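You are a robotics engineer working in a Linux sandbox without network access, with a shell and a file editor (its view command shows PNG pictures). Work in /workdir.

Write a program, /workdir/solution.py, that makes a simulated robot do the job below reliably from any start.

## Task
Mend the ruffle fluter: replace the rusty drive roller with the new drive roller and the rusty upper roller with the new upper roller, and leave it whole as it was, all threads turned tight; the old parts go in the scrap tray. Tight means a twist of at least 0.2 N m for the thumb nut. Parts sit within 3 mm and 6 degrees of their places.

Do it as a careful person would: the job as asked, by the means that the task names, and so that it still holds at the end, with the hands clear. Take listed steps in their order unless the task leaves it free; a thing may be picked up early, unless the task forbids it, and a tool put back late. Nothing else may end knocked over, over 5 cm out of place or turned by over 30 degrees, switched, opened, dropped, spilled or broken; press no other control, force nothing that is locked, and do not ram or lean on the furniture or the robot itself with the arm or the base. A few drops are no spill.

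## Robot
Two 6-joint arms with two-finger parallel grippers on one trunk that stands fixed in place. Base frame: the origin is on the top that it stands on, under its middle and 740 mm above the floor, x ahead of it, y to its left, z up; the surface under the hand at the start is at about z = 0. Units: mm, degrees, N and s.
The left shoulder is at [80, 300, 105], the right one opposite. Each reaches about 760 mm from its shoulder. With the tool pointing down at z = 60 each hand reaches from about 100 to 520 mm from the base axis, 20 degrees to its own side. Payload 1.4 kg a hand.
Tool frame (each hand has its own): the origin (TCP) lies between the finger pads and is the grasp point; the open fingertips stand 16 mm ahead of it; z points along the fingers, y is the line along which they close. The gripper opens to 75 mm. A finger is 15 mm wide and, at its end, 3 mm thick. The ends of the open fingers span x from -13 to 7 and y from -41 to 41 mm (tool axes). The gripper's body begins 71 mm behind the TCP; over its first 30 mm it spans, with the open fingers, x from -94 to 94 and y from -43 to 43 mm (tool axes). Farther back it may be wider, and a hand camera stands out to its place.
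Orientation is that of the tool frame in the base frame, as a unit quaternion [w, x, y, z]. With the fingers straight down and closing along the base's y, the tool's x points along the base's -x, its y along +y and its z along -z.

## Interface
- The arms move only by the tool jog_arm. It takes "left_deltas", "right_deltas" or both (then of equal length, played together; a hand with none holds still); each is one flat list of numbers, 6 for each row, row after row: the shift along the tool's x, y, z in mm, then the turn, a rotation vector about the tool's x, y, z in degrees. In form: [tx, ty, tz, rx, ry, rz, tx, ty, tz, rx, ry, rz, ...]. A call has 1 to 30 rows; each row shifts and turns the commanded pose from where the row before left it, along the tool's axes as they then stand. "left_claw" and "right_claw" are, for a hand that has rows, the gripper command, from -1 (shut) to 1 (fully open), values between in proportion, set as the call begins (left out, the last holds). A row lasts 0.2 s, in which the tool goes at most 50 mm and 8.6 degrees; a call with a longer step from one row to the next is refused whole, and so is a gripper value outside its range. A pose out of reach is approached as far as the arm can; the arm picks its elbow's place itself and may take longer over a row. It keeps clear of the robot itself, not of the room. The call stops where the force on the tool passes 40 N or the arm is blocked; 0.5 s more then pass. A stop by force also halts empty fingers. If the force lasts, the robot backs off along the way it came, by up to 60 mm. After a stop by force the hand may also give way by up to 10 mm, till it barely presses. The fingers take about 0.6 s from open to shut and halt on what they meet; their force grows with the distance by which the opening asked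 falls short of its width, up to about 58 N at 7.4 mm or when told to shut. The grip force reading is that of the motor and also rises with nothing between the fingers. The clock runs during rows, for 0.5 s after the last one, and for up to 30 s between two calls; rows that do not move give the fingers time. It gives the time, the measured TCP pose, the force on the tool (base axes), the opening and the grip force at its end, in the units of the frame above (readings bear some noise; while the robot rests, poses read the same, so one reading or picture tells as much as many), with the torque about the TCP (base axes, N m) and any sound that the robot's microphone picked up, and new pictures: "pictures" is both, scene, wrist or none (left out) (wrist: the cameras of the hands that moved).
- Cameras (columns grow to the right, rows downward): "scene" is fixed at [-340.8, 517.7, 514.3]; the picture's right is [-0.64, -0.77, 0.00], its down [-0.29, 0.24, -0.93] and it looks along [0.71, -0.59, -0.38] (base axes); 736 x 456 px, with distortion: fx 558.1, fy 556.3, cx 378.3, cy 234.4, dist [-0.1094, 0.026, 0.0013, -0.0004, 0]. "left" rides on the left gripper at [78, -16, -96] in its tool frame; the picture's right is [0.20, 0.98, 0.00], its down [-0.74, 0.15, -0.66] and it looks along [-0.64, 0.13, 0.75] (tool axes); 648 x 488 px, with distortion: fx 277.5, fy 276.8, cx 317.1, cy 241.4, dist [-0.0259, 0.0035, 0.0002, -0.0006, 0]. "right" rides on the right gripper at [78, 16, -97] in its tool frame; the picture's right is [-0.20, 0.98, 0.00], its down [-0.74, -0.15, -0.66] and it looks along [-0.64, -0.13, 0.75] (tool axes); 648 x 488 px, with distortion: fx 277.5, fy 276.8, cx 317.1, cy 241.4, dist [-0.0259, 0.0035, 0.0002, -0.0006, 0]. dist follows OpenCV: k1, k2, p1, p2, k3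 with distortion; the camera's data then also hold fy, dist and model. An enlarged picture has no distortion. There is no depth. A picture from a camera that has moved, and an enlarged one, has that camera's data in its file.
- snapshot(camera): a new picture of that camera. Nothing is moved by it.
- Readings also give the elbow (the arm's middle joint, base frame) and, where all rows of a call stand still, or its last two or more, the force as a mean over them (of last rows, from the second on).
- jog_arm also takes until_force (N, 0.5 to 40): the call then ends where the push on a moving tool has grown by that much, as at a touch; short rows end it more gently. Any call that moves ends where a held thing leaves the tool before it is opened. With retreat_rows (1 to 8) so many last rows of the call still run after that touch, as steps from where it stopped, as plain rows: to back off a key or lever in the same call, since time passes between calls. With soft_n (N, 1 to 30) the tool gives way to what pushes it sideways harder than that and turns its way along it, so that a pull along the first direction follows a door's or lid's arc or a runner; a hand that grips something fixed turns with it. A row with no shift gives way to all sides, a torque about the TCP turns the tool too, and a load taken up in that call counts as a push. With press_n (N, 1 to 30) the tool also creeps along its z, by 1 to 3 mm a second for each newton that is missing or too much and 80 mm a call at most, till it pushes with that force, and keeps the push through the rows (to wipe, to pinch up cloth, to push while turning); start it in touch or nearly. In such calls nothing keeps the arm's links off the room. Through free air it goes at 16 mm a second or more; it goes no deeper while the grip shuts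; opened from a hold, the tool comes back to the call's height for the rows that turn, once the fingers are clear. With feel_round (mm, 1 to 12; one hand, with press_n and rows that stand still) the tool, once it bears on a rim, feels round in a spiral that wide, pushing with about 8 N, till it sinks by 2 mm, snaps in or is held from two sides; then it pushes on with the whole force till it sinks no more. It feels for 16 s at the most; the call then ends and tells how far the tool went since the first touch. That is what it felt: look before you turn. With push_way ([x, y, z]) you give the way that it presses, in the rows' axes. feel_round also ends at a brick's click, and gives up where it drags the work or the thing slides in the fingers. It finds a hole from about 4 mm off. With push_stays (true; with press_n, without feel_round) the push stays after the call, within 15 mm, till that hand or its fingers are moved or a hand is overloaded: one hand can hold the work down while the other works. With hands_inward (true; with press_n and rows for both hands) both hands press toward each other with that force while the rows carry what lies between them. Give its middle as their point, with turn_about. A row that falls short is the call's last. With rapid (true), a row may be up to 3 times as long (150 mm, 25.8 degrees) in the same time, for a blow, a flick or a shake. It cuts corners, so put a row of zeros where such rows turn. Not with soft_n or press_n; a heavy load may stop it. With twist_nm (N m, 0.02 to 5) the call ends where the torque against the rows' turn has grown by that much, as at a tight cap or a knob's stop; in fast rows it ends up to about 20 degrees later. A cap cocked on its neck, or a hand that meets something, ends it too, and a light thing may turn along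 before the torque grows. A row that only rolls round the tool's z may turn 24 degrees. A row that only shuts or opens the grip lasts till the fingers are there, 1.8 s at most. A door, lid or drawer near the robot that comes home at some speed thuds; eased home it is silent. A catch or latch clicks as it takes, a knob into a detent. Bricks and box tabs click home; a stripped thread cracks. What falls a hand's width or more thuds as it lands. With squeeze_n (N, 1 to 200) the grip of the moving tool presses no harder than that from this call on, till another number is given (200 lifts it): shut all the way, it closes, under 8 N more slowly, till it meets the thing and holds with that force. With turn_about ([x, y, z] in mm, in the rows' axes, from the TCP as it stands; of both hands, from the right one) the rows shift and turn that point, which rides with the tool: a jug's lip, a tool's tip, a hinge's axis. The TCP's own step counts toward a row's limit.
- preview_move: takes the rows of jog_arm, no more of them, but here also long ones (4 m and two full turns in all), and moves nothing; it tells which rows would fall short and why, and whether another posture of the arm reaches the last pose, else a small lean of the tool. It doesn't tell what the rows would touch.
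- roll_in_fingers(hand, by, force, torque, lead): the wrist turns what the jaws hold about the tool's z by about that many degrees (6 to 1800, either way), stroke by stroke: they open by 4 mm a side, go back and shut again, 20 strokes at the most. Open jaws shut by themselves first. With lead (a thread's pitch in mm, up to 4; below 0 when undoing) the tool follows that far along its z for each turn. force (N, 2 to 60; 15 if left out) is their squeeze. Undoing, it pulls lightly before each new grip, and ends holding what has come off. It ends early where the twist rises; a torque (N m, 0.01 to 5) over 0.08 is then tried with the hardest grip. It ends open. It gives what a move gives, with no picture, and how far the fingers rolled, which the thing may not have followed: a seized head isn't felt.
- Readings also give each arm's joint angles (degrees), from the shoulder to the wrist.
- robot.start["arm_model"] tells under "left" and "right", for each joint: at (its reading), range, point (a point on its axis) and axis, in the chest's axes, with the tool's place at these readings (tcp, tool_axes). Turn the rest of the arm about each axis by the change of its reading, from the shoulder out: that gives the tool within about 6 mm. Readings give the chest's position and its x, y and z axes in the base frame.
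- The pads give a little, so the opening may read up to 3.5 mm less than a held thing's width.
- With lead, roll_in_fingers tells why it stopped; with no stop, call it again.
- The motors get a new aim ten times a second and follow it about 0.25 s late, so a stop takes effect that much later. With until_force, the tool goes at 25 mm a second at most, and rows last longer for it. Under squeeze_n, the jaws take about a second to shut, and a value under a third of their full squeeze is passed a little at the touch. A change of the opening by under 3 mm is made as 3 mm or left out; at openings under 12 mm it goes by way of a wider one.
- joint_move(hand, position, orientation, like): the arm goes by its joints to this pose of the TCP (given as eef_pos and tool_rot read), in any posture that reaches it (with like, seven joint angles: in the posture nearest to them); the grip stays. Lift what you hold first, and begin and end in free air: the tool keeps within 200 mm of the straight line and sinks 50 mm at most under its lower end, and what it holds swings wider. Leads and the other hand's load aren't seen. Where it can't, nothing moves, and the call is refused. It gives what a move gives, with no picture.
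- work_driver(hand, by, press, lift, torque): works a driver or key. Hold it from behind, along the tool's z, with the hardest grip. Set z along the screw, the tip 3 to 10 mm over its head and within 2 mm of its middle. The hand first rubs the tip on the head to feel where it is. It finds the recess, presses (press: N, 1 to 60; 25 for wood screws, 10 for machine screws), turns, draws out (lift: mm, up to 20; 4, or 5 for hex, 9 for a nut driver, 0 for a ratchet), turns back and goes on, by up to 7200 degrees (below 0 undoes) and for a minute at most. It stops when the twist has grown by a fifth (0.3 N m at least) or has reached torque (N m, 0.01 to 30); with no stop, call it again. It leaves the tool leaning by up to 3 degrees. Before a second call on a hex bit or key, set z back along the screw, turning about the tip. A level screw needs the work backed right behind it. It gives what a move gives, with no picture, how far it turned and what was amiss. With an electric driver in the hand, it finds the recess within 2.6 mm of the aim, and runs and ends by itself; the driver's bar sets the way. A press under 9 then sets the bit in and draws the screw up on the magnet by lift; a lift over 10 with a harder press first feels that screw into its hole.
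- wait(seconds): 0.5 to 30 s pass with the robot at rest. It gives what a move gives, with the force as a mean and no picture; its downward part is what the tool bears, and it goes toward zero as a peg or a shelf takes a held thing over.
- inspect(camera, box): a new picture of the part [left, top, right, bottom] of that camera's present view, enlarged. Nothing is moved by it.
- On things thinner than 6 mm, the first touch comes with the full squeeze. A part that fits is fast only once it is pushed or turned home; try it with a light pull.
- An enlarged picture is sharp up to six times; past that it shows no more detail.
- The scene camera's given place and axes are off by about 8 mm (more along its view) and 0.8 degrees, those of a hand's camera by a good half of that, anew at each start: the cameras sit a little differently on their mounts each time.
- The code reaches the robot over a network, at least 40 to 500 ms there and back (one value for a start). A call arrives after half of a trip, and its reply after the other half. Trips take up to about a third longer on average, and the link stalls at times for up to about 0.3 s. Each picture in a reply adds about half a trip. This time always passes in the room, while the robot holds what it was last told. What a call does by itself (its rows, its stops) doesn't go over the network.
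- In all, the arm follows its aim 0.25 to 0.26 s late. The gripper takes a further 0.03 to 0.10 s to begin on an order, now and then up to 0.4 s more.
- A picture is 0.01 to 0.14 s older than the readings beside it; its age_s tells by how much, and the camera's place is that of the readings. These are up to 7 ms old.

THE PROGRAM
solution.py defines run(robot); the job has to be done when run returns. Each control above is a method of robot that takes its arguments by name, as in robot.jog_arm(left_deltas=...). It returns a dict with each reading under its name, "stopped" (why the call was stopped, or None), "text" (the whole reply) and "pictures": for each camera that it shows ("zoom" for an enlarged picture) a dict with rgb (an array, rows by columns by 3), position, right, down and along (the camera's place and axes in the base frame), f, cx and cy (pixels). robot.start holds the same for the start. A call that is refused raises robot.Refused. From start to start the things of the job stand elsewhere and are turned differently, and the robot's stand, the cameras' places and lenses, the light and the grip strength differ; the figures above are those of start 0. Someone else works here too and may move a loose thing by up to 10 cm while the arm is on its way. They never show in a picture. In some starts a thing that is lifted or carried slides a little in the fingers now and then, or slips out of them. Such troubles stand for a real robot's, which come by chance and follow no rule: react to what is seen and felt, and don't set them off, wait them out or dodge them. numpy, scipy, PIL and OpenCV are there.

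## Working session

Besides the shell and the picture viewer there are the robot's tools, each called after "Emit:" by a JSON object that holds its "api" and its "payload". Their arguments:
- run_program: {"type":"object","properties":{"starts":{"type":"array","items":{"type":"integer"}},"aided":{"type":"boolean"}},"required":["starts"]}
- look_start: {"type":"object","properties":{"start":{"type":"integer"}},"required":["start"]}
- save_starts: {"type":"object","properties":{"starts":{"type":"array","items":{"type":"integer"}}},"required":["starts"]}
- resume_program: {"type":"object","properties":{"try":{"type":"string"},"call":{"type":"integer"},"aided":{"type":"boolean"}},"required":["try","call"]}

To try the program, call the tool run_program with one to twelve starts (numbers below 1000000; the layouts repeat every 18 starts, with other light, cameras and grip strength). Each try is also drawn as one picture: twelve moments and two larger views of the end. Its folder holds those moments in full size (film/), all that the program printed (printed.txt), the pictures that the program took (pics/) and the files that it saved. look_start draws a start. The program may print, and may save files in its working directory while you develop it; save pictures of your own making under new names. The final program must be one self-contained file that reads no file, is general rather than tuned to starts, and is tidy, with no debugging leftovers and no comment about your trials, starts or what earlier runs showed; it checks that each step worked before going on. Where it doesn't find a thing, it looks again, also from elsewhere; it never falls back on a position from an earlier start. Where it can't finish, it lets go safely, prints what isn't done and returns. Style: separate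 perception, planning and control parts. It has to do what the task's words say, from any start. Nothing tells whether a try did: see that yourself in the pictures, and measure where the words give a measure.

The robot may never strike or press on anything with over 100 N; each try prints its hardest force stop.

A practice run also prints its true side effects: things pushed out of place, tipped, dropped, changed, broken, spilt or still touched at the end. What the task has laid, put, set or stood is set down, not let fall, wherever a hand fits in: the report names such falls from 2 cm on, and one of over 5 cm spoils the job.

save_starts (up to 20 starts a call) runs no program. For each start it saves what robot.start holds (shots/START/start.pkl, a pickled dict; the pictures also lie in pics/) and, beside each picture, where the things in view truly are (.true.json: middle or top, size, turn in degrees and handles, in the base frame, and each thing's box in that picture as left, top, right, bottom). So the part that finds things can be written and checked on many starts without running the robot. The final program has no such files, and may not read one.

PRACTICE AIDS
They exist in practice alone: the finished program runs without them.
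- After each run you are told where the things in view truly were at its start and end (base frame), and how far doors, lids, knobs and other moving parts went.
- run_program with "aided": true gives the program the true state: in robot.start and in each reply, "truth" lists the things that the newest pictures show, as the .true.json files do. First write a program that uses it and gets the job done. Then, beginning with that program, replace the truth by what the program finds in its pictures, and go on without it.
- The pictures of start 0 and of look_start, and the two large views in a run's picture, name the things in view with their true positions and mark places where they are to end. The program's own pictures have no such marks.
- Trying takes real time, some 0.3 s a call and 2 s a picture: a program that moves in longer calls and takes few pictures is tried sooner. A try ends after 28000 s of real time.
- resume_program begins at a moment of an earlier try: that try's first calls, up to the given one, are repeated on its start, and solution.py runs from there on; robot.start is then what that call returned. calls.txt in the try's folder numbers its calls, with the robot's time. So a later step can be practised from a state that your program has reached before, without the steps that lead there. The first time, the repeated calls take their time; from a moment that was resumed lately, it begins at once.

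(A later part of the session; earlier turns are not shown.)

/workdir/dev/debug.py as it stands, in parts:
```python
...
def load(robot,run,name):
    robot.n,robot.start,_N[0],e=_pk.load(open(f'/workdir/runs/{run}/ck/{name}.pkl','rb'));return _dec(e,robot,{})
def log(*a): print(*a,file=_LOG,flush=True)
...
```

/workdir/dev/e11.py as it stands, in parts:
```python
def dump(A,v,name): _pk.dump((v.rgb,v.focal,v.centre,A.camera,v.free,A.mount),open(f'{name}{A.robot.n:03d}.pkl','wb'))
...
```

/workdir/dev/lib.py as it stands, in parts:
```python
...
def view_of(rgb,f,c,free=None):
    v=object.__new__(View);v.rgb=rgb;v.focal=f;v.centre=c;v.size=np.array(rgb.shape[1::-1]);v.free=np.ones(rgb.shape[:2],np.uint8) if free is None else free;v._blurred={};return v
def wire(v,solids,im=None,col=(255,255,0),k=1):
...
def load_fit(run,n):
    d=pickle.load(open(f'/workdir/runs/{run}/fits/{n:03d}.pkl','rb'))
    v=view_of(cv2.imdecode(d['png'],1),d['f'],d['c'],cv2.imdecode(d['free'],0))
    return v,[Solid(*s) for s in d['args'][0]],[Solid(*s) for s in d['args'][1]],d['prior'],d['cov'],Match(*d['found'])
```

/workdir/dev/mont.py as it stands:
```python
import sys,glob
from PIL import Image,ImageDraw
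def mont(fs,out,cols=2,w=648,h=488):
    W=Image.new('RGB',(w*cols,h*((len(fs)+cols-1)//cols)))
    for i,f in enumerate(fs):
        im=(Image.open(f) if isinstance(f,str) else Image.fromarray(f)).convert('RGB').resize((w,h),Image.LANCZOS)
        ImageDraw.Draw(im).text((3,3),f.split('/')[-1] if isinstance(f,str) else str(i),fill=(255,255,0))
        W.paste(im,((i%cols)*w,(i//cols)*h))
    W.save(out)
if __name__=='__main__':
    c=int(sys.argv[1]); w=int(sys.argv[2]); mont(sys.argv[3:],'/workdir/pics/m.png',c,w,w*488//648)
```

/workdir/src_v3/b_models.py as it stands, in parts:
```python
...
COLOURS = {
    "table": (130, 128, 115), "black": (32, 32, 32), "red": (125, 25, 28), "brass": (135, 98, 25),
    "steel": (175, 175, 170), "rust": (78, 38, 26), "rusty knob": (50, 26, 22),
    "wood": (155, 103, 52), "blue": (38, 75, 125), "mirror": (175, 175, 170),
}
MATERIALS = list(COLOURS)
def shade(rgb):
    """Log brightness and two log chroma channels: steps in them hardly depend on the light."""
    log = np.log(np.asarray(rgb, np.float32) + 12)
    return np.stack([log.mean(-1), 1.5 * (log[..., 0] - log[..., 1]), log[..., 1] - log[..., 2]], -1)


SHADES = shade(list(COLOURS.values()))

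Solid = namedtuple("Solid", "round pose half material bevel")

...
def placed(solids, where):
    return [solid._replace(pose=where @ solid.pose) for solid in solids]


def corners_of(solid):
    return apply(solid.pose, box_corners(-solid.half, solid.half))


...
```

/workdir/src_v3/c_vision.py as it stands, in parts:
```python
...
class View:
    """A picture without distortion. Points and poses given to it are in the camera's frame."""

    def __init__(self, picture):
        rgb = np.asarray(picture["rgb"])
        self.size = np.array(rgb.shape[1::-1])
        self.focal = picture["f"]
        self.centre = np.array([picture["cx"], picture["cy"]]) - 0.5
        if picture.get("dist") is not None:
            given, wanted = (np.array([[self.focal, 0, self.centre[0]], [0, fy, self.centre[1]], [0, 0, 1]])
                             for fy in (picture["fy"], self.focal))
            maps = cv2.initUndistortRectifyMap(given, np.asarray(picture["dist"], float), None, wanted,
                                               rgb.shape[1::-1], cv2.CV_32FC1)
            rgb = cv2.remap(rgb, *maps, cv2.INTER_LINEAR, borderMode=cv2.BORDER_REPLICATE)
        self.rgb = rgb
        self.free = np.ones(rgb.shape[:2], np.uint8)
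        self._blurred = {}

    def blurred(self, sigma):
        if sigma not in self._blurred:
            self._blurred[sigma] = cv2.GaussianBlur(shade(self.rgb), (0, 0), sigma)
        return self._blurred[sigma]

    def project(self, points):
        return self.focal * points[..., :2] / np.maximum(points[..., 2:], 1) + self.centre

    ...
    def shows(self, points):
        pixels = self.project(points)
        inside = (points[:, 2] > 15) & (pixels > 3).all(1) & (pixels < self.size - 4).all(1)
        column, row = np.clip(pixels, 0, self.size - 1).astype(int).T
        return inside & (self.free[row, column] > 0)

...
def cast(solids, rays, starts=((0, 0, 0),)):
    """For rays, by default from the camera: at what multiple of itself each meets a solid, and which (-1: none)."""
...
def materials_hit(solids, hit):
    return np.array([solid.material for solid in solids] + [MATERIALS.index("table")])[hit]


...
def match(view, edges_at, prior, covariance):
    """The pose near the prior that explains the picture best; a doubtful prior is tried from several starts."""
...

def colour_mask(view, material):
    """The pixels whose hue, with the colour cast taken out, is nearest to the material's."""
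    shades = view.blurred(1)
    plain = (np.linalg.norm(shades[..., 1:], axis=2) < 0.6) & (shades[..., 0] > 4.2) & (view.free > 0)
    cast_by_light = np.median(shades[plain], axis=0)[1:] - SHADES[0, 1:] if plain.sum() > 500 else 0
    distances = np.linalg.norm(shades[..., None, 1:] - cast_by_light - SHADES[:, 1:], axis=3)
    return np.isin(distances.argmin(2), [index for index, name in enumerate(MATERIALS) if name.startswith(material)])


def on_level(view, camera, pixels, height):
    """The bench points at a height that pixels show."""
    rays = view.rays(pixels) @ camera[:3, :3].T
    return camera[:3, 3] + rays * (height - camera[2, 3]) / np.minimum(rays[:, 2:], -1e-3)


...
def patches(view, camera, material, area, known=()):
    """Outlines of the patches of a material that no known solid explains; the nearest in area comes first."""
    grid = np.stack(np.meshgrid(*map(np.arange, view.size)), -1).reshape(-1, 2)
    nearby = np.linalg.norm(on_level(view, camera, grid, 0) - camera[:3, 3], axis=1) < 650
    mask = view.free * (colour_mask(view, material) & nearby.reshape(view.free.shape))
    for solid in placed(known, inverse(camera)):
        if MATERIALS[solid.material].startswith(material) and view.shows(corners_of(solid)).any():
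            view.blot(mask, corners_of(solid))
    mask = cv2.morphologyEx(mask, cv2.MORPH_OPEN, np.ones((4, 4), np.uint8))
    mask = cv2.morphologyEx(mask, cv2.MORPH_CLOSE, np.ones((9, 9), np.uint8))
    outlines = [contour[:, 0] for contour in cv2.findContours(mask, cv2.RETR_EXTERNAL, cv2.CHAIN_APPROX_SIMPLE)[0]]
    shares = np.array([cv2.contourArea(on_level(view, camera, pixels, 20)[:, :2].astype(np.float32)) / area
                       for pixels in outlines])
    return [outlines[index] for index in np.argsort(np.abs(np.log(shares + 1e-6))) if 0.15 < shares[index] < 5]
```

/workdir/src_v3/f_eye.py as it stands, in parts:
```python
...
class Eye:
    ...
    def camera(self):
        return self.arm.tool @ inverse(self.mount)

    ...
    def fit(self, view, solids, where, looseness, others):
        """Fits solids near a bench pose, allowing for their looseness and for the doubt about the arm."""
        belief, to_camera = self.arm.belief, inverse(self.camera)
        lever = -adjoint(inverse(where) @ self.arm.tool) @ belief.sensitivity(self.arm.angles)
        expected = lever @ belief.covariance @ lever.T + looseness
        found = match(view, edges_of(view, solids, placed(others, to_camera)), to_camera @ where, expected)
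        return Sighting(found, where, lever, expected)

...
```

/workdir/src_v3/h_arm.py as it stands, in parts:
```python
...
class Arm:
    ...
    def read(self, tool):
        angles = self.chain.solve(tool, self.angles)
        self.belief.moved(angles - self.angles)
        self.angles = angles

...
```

View /workdir/pics/m.png

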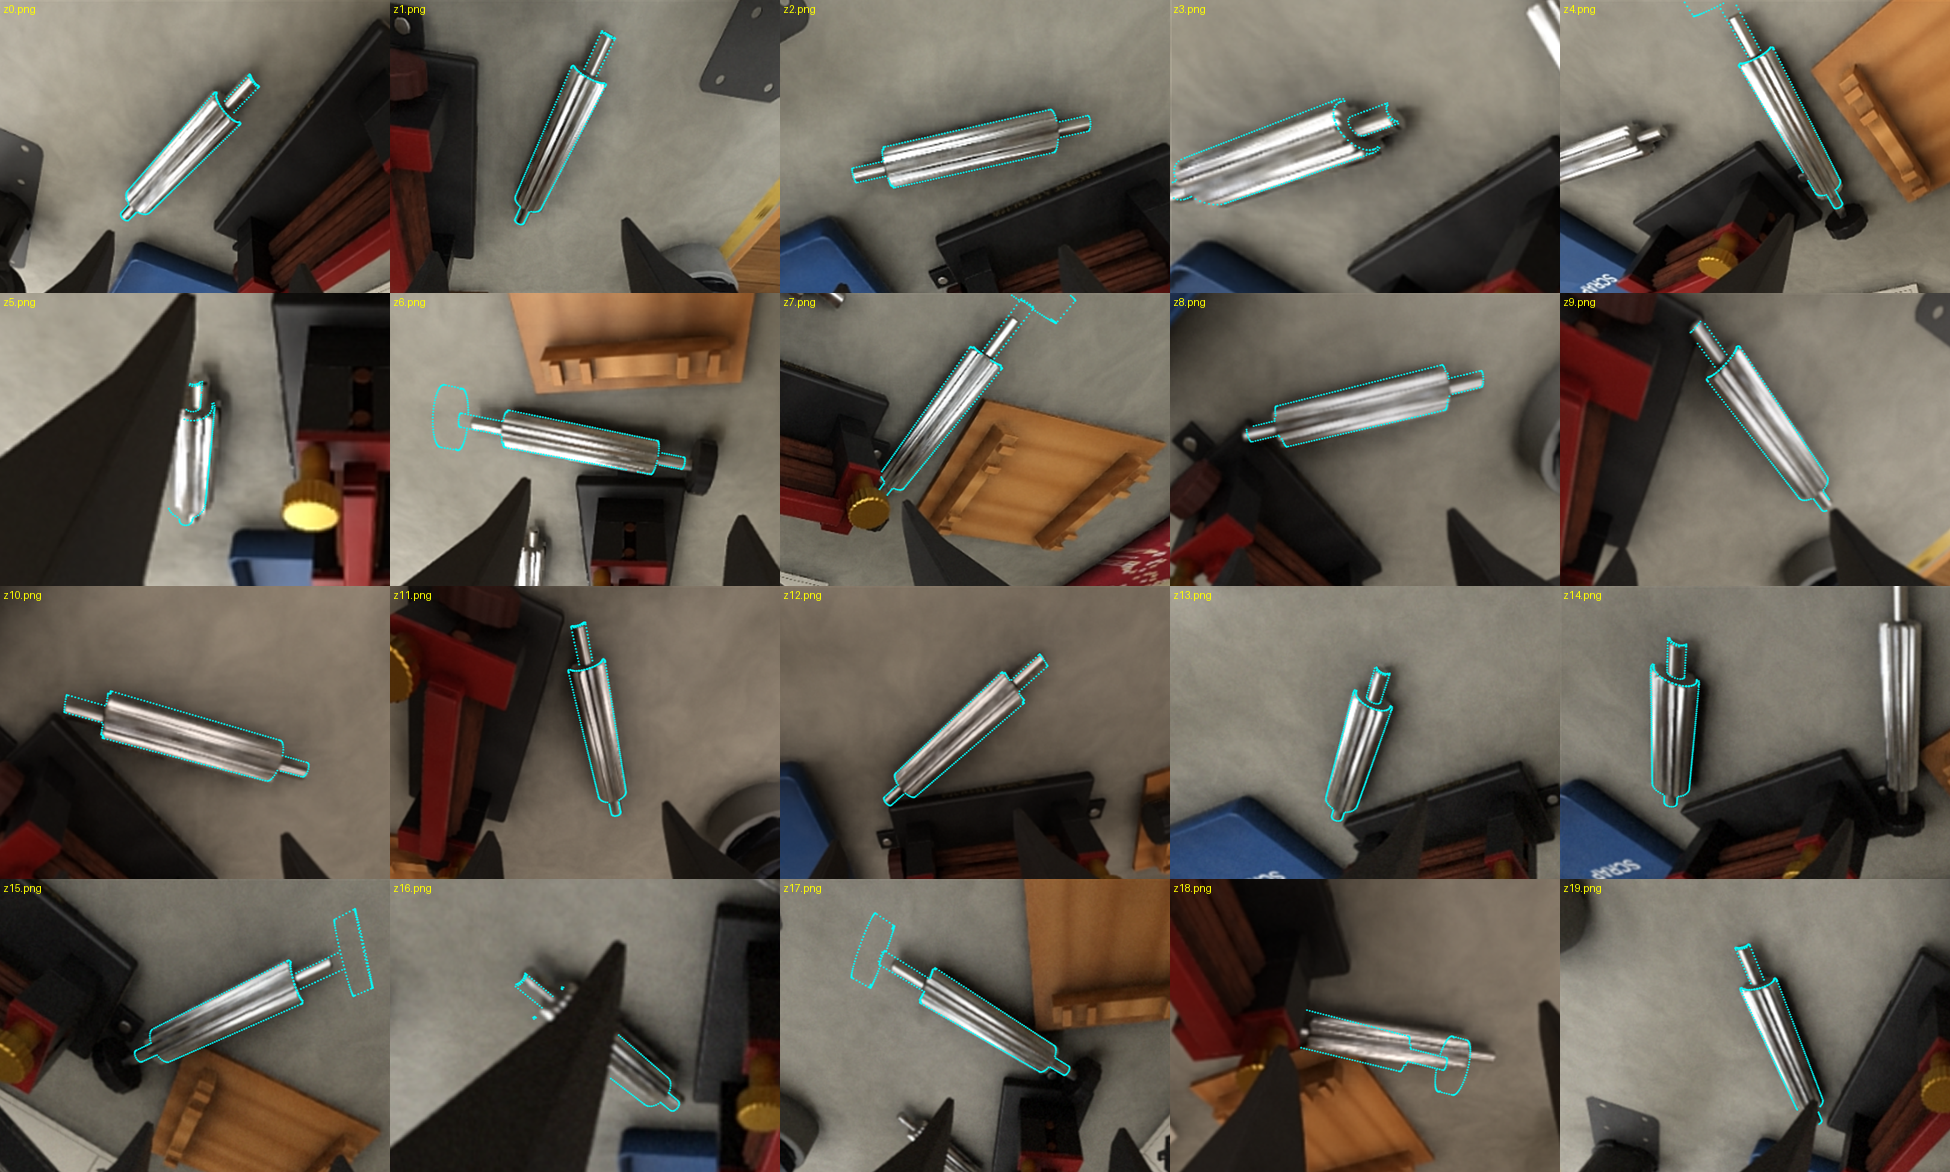

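```bash
cd /workdir && cp -r src src_v3b && python3 - <<'E'
p='src/c_vision.py';s=open(p).read()
old=s[s.index('def colour_mask(view, material):'):s.index('def on_level(')]
new='''def tint_of(view):
    """The camera's colour cast, from what the view shows of the grey bench top."""
    shades = view.blurred(1)
    plain = (np.linalg.norm(shades[..., 1:], axis=2) < 0.6) & (shades[..., 0] > DARK) & (view.free > 0)
    return np.median(shades[plain], axis=0)[1:] - SHADES[0, 1:] if plain.sum() > 500 else np.zeros(2)


def colour_mask(view, material, distance):
    """The pixels that look like a material, seen from about a distance.

    Black is told by its darkness, steel by its grey streaks, everything else by its hue.
    """
    brightness, hues = view.blurred(1)[..., 0], view.blurred(1)[..., 1:] - view.tint
    if material == "black":
        return brightness < DARK
    if material == "steel":
        wide, narrow = (np.ones((int(width * view.focal / distance) | 1,) * 2, np.uint8) for width in (12, 8))
        streaks = cv2.morphologyEx(view.blurred(0.6)[..., 0], cv2.MORPH_TOPHAT, wide) > 0.15
        grey = (np.linalg.norm(hues - SHADES[0, 1:], axis=2) < 0.25) & (brightness > DARK)
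        return cv2.morphologyEx((streaks & grey).astype(np.uint8), cv2.MORPH_CLOSE, narrow) > 0
    nearest = np.linalg.norm(hues[..., None, :] - SHADES[:, 1:], axis=3).argmin(2)
    return np.isin(nearest, [index for index, name in enumerate(MATERIALS) if name[:4] == material[:4]])


def coverage(view, solids, others):
    """What share of the solids is in view, and what share of that has its colour; each for the worst material."""
    corners = np.vstack([corners_of(solid) for solid in solids])
    outer, distance = view.project(corners).clip(-view.size, 2 * view.size), np.linalg.norm(corners.mean(0))
    pixels = np.stack(np.meshgrid(*np.linspace(outer.min(0), outer.max(0), 70).T), -1).reshape(-1, 2)
    rays = view.rays(pixels)
    own = materials_hit(solids, cast(solids, rays)[1])
    shown = view.shows(distance * rays) & (cast(solids + others, rays)[1] < len(solids))
    column, row = np.clip(pixels, 0, view.size - 1).astype(int).T
    shares = [(1.0, 1.0)]
    for material in {MATERIALS[solid.material] for solid in solids} - {"mirror"}:
        expected = own == MATERIALS.index(material)
        coloured = colour_mask(view, material, distance)[row, column]
        shares.append(((expected & shown).sum() / (expected.sum() + 1),
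                       (expected & shown & coloured).sum() / ((expected & shown).sum() + 1)))
    return np.min(shares, axis=0)


'''
s=s.replace(old,new)
s=s.replace('''    def __init__(self, picture):
        rgb''','''    def __init__(self, picture, tint=(0, 0)):
        rgb''').replace("        self.rgb = rgb\n","        self.rgb, self.tint = rgb, tint\n")
s=s.replace("colour_mask(view, material) & nearby","colour_mask(view, material, camera[2, 3]) & nearby")
open(p,'w').write(s)
p='src/b_models.py';s=open(p).read()
s=s.replace("SHADES = shade(list(COLOURS.values()))\n","SHADES = shade(list(COLOURS.values()))\nDARK = 4.35\n");open(p,'w').write(s)
E
sed -i 's/v._blurred={};return v/v._blurred={};v.tint=(0,0);return v/' dev/lib.py
grep -n "fit[0-9]* score\|  = s\|^>* search\|^> " runs/025_start26/log.txt | head -40 | cut -c1-200; ls runs/025_start26/rec | head -3; ls runs/025_start26
```

```text
2:  fit1 score 0.99 n164 f345 d[-4.5 -1.4  4.  -0.4 -0.   0.2] sd[0.2 0.1 0.3 0.2 0.2 0.2] 0.0s
5:  fit2 score 0.81 n164 f343 d[ 0.9 -1.8  2.   0.   0.   0.1] sd[0.2 0.1 0.4 0.2 0.2 0.2] 0.1s
9:  fit3 score 0.81 n744 f278 d[ 4.9  0.2 -6.8  1.5  3.9  0.8] sd[0.1 0.1 0.2 0.1 0.1 0.1] 6.4s
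11:  fit4 score 0.76 n736 f278 d[ 1.4 -0.1  2.1  0.1  0.1  0.2] sd[0.1 0.1 0.2 0.1 0.1 0.1] 1.0s
13:  fit5 score 0.69 n650 f278 d[-1.3  3.3 -0.5 -0.   0.1 -0.1] sd[0.1 0.2 0.2 0.1 0.1 0.1] 2.5s
17:  fit6 score 0.84 n704 f278 d[ 7.9 -1.9 -3.5 -2.2  0.5 -0.8] sd[0.1 0.1 0.2 0.1 0.1 0.1] 10.6s
19:  fit7 score 0.81 n703 f278 d[ 0.5 -0.9  0.5 -0.1  0.2 -0.1] sd[0.1 0.1 0.2 0.1 0.1 0.1] 4.6s
21:  fit8 score 0.73 n633 f278 d[-2.  -0.5  0.1 -0.  -0.1  0.1] sd[0.1 0.2 0.2 0.1 0.1 0.1] 2.8s
24:>>> search scrap tray (0,-280)
27:  fit9 score 0.79 n417 f278 d[ 0.3 -1.7 -5.3 -0.3  0.8  0.1] sd[0.3 0.3 0.5 0.1 0.1 0.2] 7.9s
28:  fit10 score 0.98 n316 f310 d[-10.2  -0.5   2.   -0.4   0.4  -0.1] sd[0.2 0.1 0.1 0.1 0.1 0.1] 0.3s
29:  fit11 score 0.66 n291 f310 d[-16.7  24.2   0.1  -0.1   0.2   0.2] sd[0.3 0.7 0.5 0.2 0.2 0.1] 3.7s
30:  fit12 score 0.33 n408 f439 d[70.6  1.9  0.1  0.1  0.   0.8] sd[0.8 0.3 0.6 0.2 0.2 0.3] 7.5s
31:  fit13 score 0.38 n330 f439 d[ -0.1 -15.2   0.3   0.1  -0.1   1.9] sd[0.4 0.4 0.5 0.1 0.2 0.2] 5.1s
32:  = sight scrap tray True [-0.4, -290.9, 0.6, -0.2, 0.4, -0.2]  err[-0.3, -0.9, 0.6] tilt0 
33:>>> search cradle (0,280)
38:  fit14 score 0.88 n323 f278 d[ 6.1  4.   0.1  0.1  0.3 -0.1] sd[0.3 0.4 0.5 0.1 0.1 0.2] 1.0s
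39:  fit15 score 0.63 n311 f459 d[-20.7   1.    2.    0.2  -0.1  -0.1] sd[0.1 0.1 0.2 0.2 0.2 0.1] 5.8s
40:  fit16 score 0.48 n219 f459 d[ 5.1 68.  -0.8  0.1  0.1 -0.1] sd[0.3 0.4 0.5 0.2 0.2 0.3] 6.0s
41:  fit17 score 0.61 n249 f327 d[24.2  0.7  1.4  0.2 -0.  -0.2] sd[0.3 0.2 0.3 0.2 0.2 0.2] 5.2s
42:  fit18 score 0.66 n209 f327 d[ 4.2 -0.4 -0.6  0.1  0.1  0.2] sd[0.3 0.4 0.5 0.2 0.2 0.2] 4.1s
43:  = sight cradle True [-80.3, 321.6, -0.1, 0.0, 0.1, 77.8]  err[-57.2, 18.6, -0.6] tilt0 
44:  fit19 score 0.02 n364 f400 d[ 0. -0. -0. -0. -0.  0.] sd[0.4 0.4 0.6 0.1 0.1 0.2] 2.1s
45:  fit20 score 0.01 n280 f400 d[ 0. -0. -0. -0.  0.  0.] sd[0.5 0.4 0.6 0.1 0.1 0.2] 2.3s
46:  fit21 score 0.01 n280 f400 d[ 0. -0. -0. -0.  0.  0.] sd[0.5 0.4 0.6 0.1 0.1 0.2] 2.1s
47:  fit22 score 0.03 n361 f400 d[-0.   0.1  0.1 -0.  -0.   0. ] sd[0.4 0.3 0.5 0.1 0.1 0.1] 2.1s
55:  fit23 score 0.81 n675 f278 d[ 0.5  0.3 -0.3  0.1  0.   0.1] sd[0.1 0.2 0.3 0.1 0.1 0.1] 6.7s
56:  fit24 score 0.92 n63 f1140 d[ 0.1  0.   0.  -0.  -0.  -0. ] sd[0.3 0.3 0.4 0.2 0.2 0.3] 0.3s
57:  = spot left thumb nut True [-20.9, 74.0, 95.0, -0.0, -0.0, -0.0]  err[0.1, 0.0, 0.0] tilt0 
59:  fit25 score 0.77 n595 f278 d[ 1.1 -0.2  0.1  0.  -0.1  0.1] sd[0.1 0.1 0.2 0.1 0.1 0.1] 3.5s
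60:  fit26 score 0.88 n68 f1009 d[-0.  -0.1  0.  -0.  -0.   0. ] sd[0.3 0.3 0.3 0.2 0.2 0.3] 0.2s
61:  = spot left thumb nut True [-20.9, 73.9, 95.0, -0.0, -0.0, 0.0]  err[0.1, -0.1, 0.0] tilt0 
69:  fit27 score 0.69 n712 f278 d[-4.7 -0.9  0.  -0.1  0.3 -0.2] sd[0.1 0.1 0.2 0.1 0.1 0.1] 6.0s
70:  fit28 score 0.80 n69 f1034 d[ 0.  -0.   0.1  0.   0.  -0. ] sd[0.2 0.2 0.3 0.2 0.2 0.1] 0.7s
71:  = spot left thumb nut True [-21.0, 74.0, 95.4, -0.0, -0.0, 0.0]  err[0.0, -0.0, 0.4] tilt0 
93:  fit29 score 0.70 n741 f278 d[-0.5  0.3  1.4 -0.1 -0.  -0. ] sd[0.1 0.1 0.2 0.1 0.1 0.1] 4.8s
94:  fit30 score 0.88 n68 f1025 d[ 0.  -0.   0.1  0.   0.  -0. ] sd[0.2 0.2 0.3 0.2 0.2 0.1] 0.0s
95:  = spot left thumb nut True [-21.0, 74.0, 97.4, -0.0, 0.0, 0.0]  err[0.0, -0.0, 0.4] tilt0 
117:  fit31 score 0.70 n740 f278 d[ 1.5 -1.1  0.8 -0.2 -0.2  0.1] sd[0.1 0.1 0.2 0.1 0.1 0.1] 1.7s
118:  fit32 score 0.84 n69 f1025 d[ 0.   0.  -0.1 -0.   0.  -0. ] sd[0.2 0.2 0.3 0.2 0.2 0.1] 0.5s
0001.pkl
0002.pkl
0003.pkl
calls.txt
ck
film
film.png
fits
log.txt
pics
printed.txt
rec
solution.py
```

```bash
cd /workdir/dev && cat > t25.py <<'E'
from lib import *
import re,os
rows=[]
for run in sorted(glob.glob('/workdir/runs/025_*')):
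    run=os.path.basename(run);pend=[];hand='left'
    ck=pickle.load(open(f'/workdir/runs/{run}/ck/1.pkl','rb'))[1];tint={h:tint_of(View(ck['pictures'][h])) for h in('left','right')}
    for l in open(f'/workdir/runs/{run}/log.txt'):
        m=re.match(r"  #\d+ .*'(left|right)_deltas",l)
        if m: hand=m[1]
        m=re.match(r'  fit(\d+) ',l)
        if m: pend.append(int(m[1]))
        m=re.match(r'  = (spot|gauge|sight) (.*?) (True|False) .*?(err\[.*?\]|$)',l)
        if m:
            for n in pend:
                try: v,sol,oth,pr,cov,f=load_fit(run,n)
                except FileNotFoundError: continue
                if len(sol)>12 and 'cradle' not in m[2]: continue
                if v.focal<280 and len(sol)>12: continue
                if 'nut' in m[2] and hash((run,n))%3 and m[1]=='spot' and f.score>.7: continue
                v.tint=tint[hand];c=coverage(v,placed(sol,f.pose),oth)
                rows.append((run,n,m[1],m[2],m[3],f.score,*c,m[4]))
            pend=[]
    print(run,{h:t.round(2).tolist() for h,t in tint.items()},flush=True)
pickle.dump(rows,open('cov.pkl','wb'))
E
time python3 t25.py; python3 - <<'E'
import pickle,numpy as np,collections
R=pickle.load(open('/workdir/dev/cov.pkl','rb'));G=collections.defaultdict(list)
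for r in R: G[r[2],r[3].replace('left ','').replace('right ',''),r[4]].append(r[5:8])
for k in sorted(G):
    a=np.array(G[k]);print(k,len(a),*[np.percentile(a[:,i],[0,10,50,100]).round(2) for i in range(3)])
E
```

```text
025_start19 {'left': [0.05000000074505806, 0.03999999910593033], 'right': [0.05999999865889549, 0.009999999776482582]}
025_start20 {'left': [0.07000000029802322, 0.03999999910593033], 'right': [0.009999999776482582, -0.0]}
025_start21 {'left': [0.05000000074505806, 0.07000000029802322], 'right': [0.05000000074505806, 0.05000000074505806]}
025_start22 {'left': [-0.009999999776482582, 0.0], 'right': [-0.07999999821186066, -0.07000000029802322]}
025_start23 {'left': [0.15000000596046448, 0.07000000029802322], 'right': [0.05999999865889549, 0.009999999776482582]}
025_start24 {'left': [0.05000000074505806, 0.019999999552965164], 'right': [0.12999999523162842, 0.03999999910593033]}
025_start25 {'left': [0.019999999552965164, -0.019999999552965164], 'right': [-0.029999999329447746, -0.019999999552965164]}
025_start26 {'left': [0.019999999552965164, 0.05000000074505806], 'right': [0.03999999910593033, 0.029999999329447746]}
025_start27 {'left': [0.029999999329447746, 0.03999999910593033], 'right': [0.07999999821186066, 0.03999999910593033]}
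025_start28 {'left': [0.009999999776482582, 0.009999999776482582], 'right': [0.009999999776482582, -0.009999999776482582]}
025_start30 {'left': [0.0, -0.03999999910593033], 'right': [-0.03999999910593033, -0.07000000029802322]}
025_start34 {'left': [0.10000000149011612, 0.05999999865889549], 'right': [0.07999999821186066, 0.05999999865889549]}
('gauge', 'new drive roller', 'True') 30 [0.58 0.67 0.79 0.88] [0.48 0.57 0.68 0.77] [0.62 0.71 0.9  0.93]
('gauge', 'new upper roller', 'True') 25 [0.74 0.77 0.83 0.87] [0.84 0.93 0.95 0.97] [0.85 0.89 0.93 0.97]
('gauge', 'rusty drive roller', 'True') 24 [0.93 0.95 0.97 0.99] [0.   0.   0.   0.08] [0.   0.   0.   0.97]
('gauge', 'rusty upper roller', 'True') 24 [0.92 0.93 0.95 0.98] [0.84 0.89 0.93 0.96] [0.97 0.98 0.98 0.99]
('gauge', 'thumb nut', 'False') 24 [0.13 0.17 0.32 0.43] [0.79 0.8  0.84 0.88] [0.18 0.29 0.6  0.78]
('gauge', 'thumb nut', 'True') 95 [0.34 0.77 0.98 1.  ] [0.86 0.89 0.91 0.93] [0.35 0.55 0.77 0.95]
('gauge', 'yoke', 'True') 38 [0.69 0.74 0.89 1.  ] [0.49 0.64 0.75 0.9 ] [0.44 0.55 0.64 0.85]
('sight', 'cradle', 'False') 8 [0.05 0.06 0.23 0.59] [0.45 0.47 0.76 0.99] [0.14 0.24 0.33 0.64]
('sight', 'cradle', 'True') 37 [0.11 0.34 0.59 0.96] [0.23 0.36 0.79 1.  ] [0.29 0.44 0.61 0.96]
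('sight', 'new drive roller', 'False') 8 [0.2  0.25 0.27 0.6 ] [0.08 0.6  0.94 1.  ] [0. 0. 0. 0.]
('sight', 'new drive roller', 'True') 7 [0.16 0.17 0.27 0.68] [0.63 0.69 0.86 1.  ] [0.   0.   0.01 0.78]
('sight', 'rusty drive roller', 'True') 75 [0.   0.14 0.59 0.93] [0.   0.01 0.84 1.  ] [0.   0.   0.   0.94]
('sight', 'rusty upper roller', 'True') 43 [0.   0.03 0.97 0.99] [0.  0.1 1.  1. ] [0.   0.02 0.97 0.98]
('sight', 'scrap tray', 'True') 146 [0.12 0.28 0.59 0.99] [0.4  0.61 0.75 0.97] [0.04 0.44 0.71 0.98]
('sight', 'thumb nut', 'True') 213 [0.   0.12 0.38 0.99] [0.   0.37 1.   1.  ] [0.   0.08 0.71 0.99]
('sight', 'yoke', 'True') 4 [0.08 0.1  0.52 0.91] [0.76 0.79 0.87 0.88] [0.   0.01 0.32 0.6 ]
('spot', 'new drive roller', 'False') 1 [0.14 0.14 0.14 0.14] [0.75 0.75 0.75 0.75] [0.15 0.15 0.15 0.15]
('spot', 'new drive roller', 'True') 33 [0.52 0.67 0.78 0.85] [0.18 0.19 0.91 0.98] [0.16 0.81 0.85 0.94]
('spot', 'new upper roller', 'True') 33 [0.67 0.68 0.78 0.89] [0.79 0.88 0.94 1.  ] [0.68 0.85 0.91 0.97]
('spot', 'rusty drive roller', 'True') 36 [0.54 0.61 0.76 0.96] [0. 0. 0. 0.] [0. 0. 0. 0.]
('spot', 'rusty upper roller', 'True') 36 [0.61 0.71 0.83 0.96] [0.82 0.84 0.89 0.96] [0.97 0.98 0.99 1.  ]
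('spot', 'scrap tray', 'True') 24 [0.89 0.91 0.98 1.  ] [0.2  0.24 0.29 0.39] [0.65 0.67 0.9  0.95]
('spot', 'thumb nut', 'False') 9 [0.   0.   0.43 0.47] [1. 1. 1. 1.] [0.   0.   0.7  0.76]
('spot', 'thumb nut', 'True') 124 [0.53 0.69 0.85 1.  ] [1. 1. 1. 1.] [0.57 0.64 0.75 0.95]
('spot', 'yoke', 'True') 71 [0.66 0.72 0.91 0.99] [0.53 0.64 0.79 0.97] [0.35 0.4  0.59 0.85]
real	2m58.015s
user	2m48.580s
sys	0m8.237s
```

```bash
cd /workdir && python3 - <<'E'
p='src/c_vision.py';s=open(p).read()
s=s.replace('''def colour_mask(view, material, distance):
    """The pixels that look like a material, seen from about a distance.
''','''def colour_mask(view, material, distance, rivals):
    """The pixels that look more like a material, seen from about a distance, than like its rivals.
''')
s=s.replace('''    nearest = np.linalg.norm(hues[..., None, :] - SHADES[:, 1:], axis=3).argmin(2)
    return np.isin(nearest, [index for index, name in enumerate(MATERIALS) if name[:4] == material[:4]])
''','''    names = [material] + [name for name in rivals if not name.startswith(material)]
    return np.linalg.norm(hues[..., None, :] - SHADES[list(map(MATERIALS.index, names)), 1:], axis=3).argmin(2) == 0
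''')
s=s.replace('''        coloured = colour_mask(view, material, distance)[row, column]
        shares.append(((expected & shown).sum() / (expected.sum() + 1),
                       (expected & shown & coloured).sum() / ((expected & shown).sum() + 1)))
''','''        coloured = colour_mask(view, material, distance, ["table"])[row, column][expected & shown]
        shares.append((len(coloured) / (expected.sum() + 1), coloured.mean() if len(coloured) > 15 else 1))
''')
s=s.replace("colour_mask(view, material, camera[2, 3]) & nearby","colour_mask(view, material, camera[2, 3], MATERIALS) & nearby")
open(p,'w').write(s)
E
cd dev; sed -i 's/c=coverage(v,placed(sol,f.pose),oth)/c=coverage(v,placed(sol,f.pose),oth)/; s/rows.append((run,n,m\[1\],m\[2\],m\[3\],f.score,\*c,m\[4\]))/rows.append((run,n,m[1],m[2],m[3],f.score,*c,m[4],pend[0]))/; s/^    print(run.*//' t25.py; python3 t25.py; cat > t26.py <<'E'
import pickle,numpy as np,collections
R=pickle.load(open('/workdir/dev/cov.pkl','rb'));G=collections.defaultdict(list)
for r in R:
    if r[2]!='sight': G[r[2],r[3].replace('left ','').replace('right ',''),r[4]].append(r[5:8])
for k in sorted(G):
    a=np.array(G[k]);print(*k,len(a),np.percentile(a[:,2],[0,10,50,100]).round(2))
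G=collections.defaultdict(list)
for r in R:
    if r[2]=='sight': G[r[3].replace('left ','').replace('right ',''),r[0][-2:],r[9],r[4],r[8]].append((r[1],*r[5:8]))
for k in sorted(G):
    if 'tray' in k[0] and k[2]>20: continue
    a=sorted(G[k],key=lambda r:-r[1]*r[3]*r[2]**.5);b=max(G[k],key=lambda r:r[1])
    print(k[0][:11],k[1],k[3][0],k[4][3:],'' if b is a[0] else f'OLD{b[0]}:{b[1]:.2f},{b[2]:.2f},{b[3]:.2f}',*[f'{r[0]}:{r[1]:.2f},{r[2]:.2f},{r[3]:.2f}' for r in a[:2]])
E
python3 t26.py
```

```text
gauge new drive roller True 30 [0.63 0.72 0.9  0.93]
gauge new upper roller True 25 [0.85 0.89 0.93 0.97]
gauge rusty drive roller True 24 [0.94 0.95 0.96 0.98]
gauge rusty upper roller True 24 [0.95 0.96 0.97 0.98]
gauge thumb nut False 24 [0.67 0.72 0.88 0.96]
gauge thumb nut True 95 [0.86 0.94 0.97 0.98]
gauge yoke True 38 [0.75 0.79 0.88 0.94]
spot new drive roller False 1 [0.15 0.15 0.15 0.15]
spot new drive roller True 33 [0.16 0.81 0.86 0.94]
spot new upper roller True 33 [0.68 0.85 0.91 0.97]
spot rusty drive roller True 36 [0.77 0.9  0.96 0.98]
spot rusty upper roller True 36 [0.96 0.97 0.98 0.99]
spot scrap tray True 24 [0.72 0.79 0.94 0.97]
spot thumb nut False 9 [0.   0.   0.93 0.99]
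spot thumb nut True 144 [0.49 0.95 0.98 1.  ]
spot yoke True 71 [0.67 0.79 0.9  0.98]
cradle 19 T [-2.6, 1.7, 0.1]  17:0.63,0.90,0.66 18:0.59,0.28,0.72
cradle 20 T [-1.7, 1.7, 0.2]  17:0.66,0.93,0.68 18:0.50,0.40,0.59
cradle 21 T [-0.9, 2.1, 0.1]  17:0.96,0.47,0.77 18:0.74,0.23,0.76
cradle 22 T [0.4, 0.4, -0.3]  15:0.71,0.97,0.70 16:0.41,1.00,0.55
cradle 23 T [-0.3, 2.7, 0.1]  13:0.84,0.80,0.65 14:0.41,0.31,0.61
cradle 24 T [-0.3, 1.8, 0.2]  15:0.70,1.00,0.70 16:0.45,0.58,0.46
cradle 25 F   13:0.59,0.81,0.64 14:0.24,0.91,0.34
cradle 25 T [-1.0, 0.8, -0.4]  22:0.75,1.00,0.65 20:0.75,1.00,0.65
cradle 26 T [-57.2, 18.6, -0.6] OLD18:0.66,0.42,0.56 15:0.63,0.96,0.67 17:0.61,0.74,0.60
cradle 26 T [0.8, 2.1, -0.5]  74:0.66,0.84,0.64 71:0.31,0.78,0.49
cradle 27 T [0.1, 1.2, -0.5]  15:0.72,0.53,0.69 16:0.65,0.24,0.72
cradle 28 F   15:0.58,0.71,0.62 16:0.21,0.83,0.37
cradle 28 T [-4.8, 5.3, -0.5]  18:0.66,0.96,0.66 19:0.35,0.98,0.46
cradle 30 T [0.2, 2.5, -0.5]  15:0.79,0.79,0.60 17:0.54,0.39,0.56
cradle 34 T [-1.2, 2.0, 0.3]  13:0.80,0.89,0.68 14:0.46,0.68,0.55
new drive r 26 F [4.8, 21.0, 0.1] OLD77:0.60,0.83,0.00 83:0.32,0.96,0.00 84:0.27,0.98,0.00
new drive r 26 T [2.9, 21.3, 3.1]  86:0.68,0.99,0.78 90:0.37,0.72,0.20
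rusty drive 19 T [-2.2, 1.4, 1.7] OLD272:0.87,0.99,0.73 273:0.85,0.99,0.76 272:0.87,0.99,0.73
rusty drive 20 T [-1.8, 0.6, 1.3] OLD146:0.93,0.99,0.82 147:0.91,0.99,0.86 146:0.93,0.99,0.82
rusty drive 21 T [-1.7, 2.6, 3.6]  216:0.83,1.00,0.64 217:0.81,1.00,0.61
rusty drive 22 T [-3.6, -1.4, 8.0]  179:0.91,1.00,0.94 176:0.90,1.00,0.94
rusty drive 23 T [-2.1, 0.6, 1.6]  139:0.86,1.00,0.77 138:0.85,1.00,0.78
rusty drive 24 T [-2.1, 0.9, 1.7] OLD146:0.86,0.98,0.73 142:0.86,0.98,0.77 141:0.85,0.98,0.74
rusty drive 25 T [-1.8, -0.4, 3.4] OLD219:0.89,0.82,0.76 214:0.87,0.82,0.80 219:0.89,0.82,0.76
rusty drive 26 T [-1.7, -1.2, 3.2]  170:0.84,1.00,0.93 171:0.84,1.00,0.94
rusty drive 30 T [-1.4, -1.1, 2.1] OLD176:0.87,0.70,0.80 173:0.85,0.70,0.85 174:0.84,0.70,0.85
rusty upper 19 T [0.4, -0.5, 2.4]  259:0.98,1.00,0.96 258:0.97,1.00,0.96
rusty upper 20 T [0.5, -0.2, 1.2]  134:0.99,1.00,0.96 133:0.98,1.00,0.96
rusty upper 21 T [-0.4, -1.2, 3.1]  204:0.98,1.00,0.96 206:0.98,1.00,0.96
rusty upper 22 T [-0.5, -1.8, 4.2]  167:0.98,1.00,0.96 164:0.97,1.00,0.96
rusty upper 23 T [-1.5, -0.9, 2.5] OLD127:0.97,1.00,0.95 129:0.97,1.00,0.95 128:0.97,1.00,0.95
rusty upper 24 T [-0.3, -0.9, 3.2] OLD127:0.98,1.00,0.96 130:0.98,1.00,0.97 128:0.98,1.00,0.97
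rusty upper 25 T [-1.1, -2.2, 5.0] OLD205:0.99,1.00,0.95 207:0.99,1.00,0.96 205:0.99,1.00,0.95
rusty upper 26 T [0.2, -1.0, 2.4]  156:0.99,1.00,0.96 158:0.99,1.00,0.96
rusty upper 30 T [-1.0, -2.7, 5.4] OLD163:0.97,1.00,0.96 166:0.97,1.00,0.97 163:0.97,1.00,0.96
scrap tray 19 T [-1.0, -1.4, -0.0]  10:0.89,0.82,0.97 11:0.61,0.69,0.88
scrap tray 20 T [-0.0, 0.4, -0.1]  10:0.97,0.80,0.97 11:0.58,0.72,0.84
scrap tray 21 T [-0.4, -1.0, 0.2]  10:0.96,0.84,0.97 11:0.59,0.70,0.89
scrap tray 22 T [-1.2, -2.0, 0.4]  10:0.98,0.83,0.98 11:0.68,0.60,0.98
scrap tray 23 T [0.5, -5.0, -0.1]  11:0.85,0.82,0.94 10:0.71,0.73,0.96
scrap tray 24 T [-0.3, -1.2, 0.7]  10:0.94,0.91,0.98 11:0.68,0.69,0.97
scrap tray 25 T [-0.2, -4.7, -0.1]  10:0.97,0.84,0.90 11:0.47,0.82,0.88
scrap tray 26 T [-0.3, -0.9, 0.6]  10:0.98,0.86,0.98 11:0.66,0.64,0.97
scrap tray 27 T [-1.4, -1.1, 0.3]  10:0.99,0.75,0.97 11:0.70,0.54,0.97
scrap tray 28 T [0.8, -3.1, -0.0]  10:0.83,0.93,0.92 11:0.42,0.91,0.90
scrap tray 30 T [0.4, -3.0, -0.0]  10:0.84,0.97,0.92 11:0.43,0.97,0.89
scrap tray 34 T [-0.3, -1.6, 0.2]  10:0.99,0.73,0.98 11:0.61,0.65,0.88
thumb nut 19 T [-2.0, 1.7, 2.9]  33:0.94,1.00,1.00 32:0.93,1.00,1.00
thumb nut 19 T [0.2, 0.2, 0.8]  186:0.96,0.58,0.98 185:0.80,0.42,0.97
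thumb nut 19 T [-1.4, -0.8, -0.2]  218:0.97,1.00,0.91 211:0.65,1.00,0.83
thumb nut 21 T [0.4, 1.1, 0.4]  152:0.96,1.00,0.97 153:0.93,1.00,0.98
thumb nut 22 T [-0.2, 0.6, 0.1]  114:0.91,1.00,0.99 115:0.91,1.00,0.98
thumb nut 25 T [0.5, 0.7, 0.2]  125:0.82,1.00,0.98 127:0.80,1.00,0.98
thumb nut 25 T [1.1, 1.5, -0.3]  161:0.90,1.00,0.98 159:0.90,1.00,0.97
thumb nut 28 T [-1.0, -1.3, 1.1]  112:0.93,1.00,0.95 111:0.49,1.00,0.86
thumb nut 30 T [0.8, 0.7, -0.6]  118:0.90,1.00,0.98 116:0.90,1.00,0.98
thumb nut 34 T [-0.9, 0.7, 1.3]  108:0.94,1.00,0.95 111:0.61,1.00,0.84
thumb nut 34 T [-0.6, 1.8, 1.6]  134:0.99,1.00,0.93 137:0.84,1.00,0.91
yoke 21 T [0.2, 0.7, -0.6]  94:0.91,0.88,0.94 97:0.91,0.88,0.94
```

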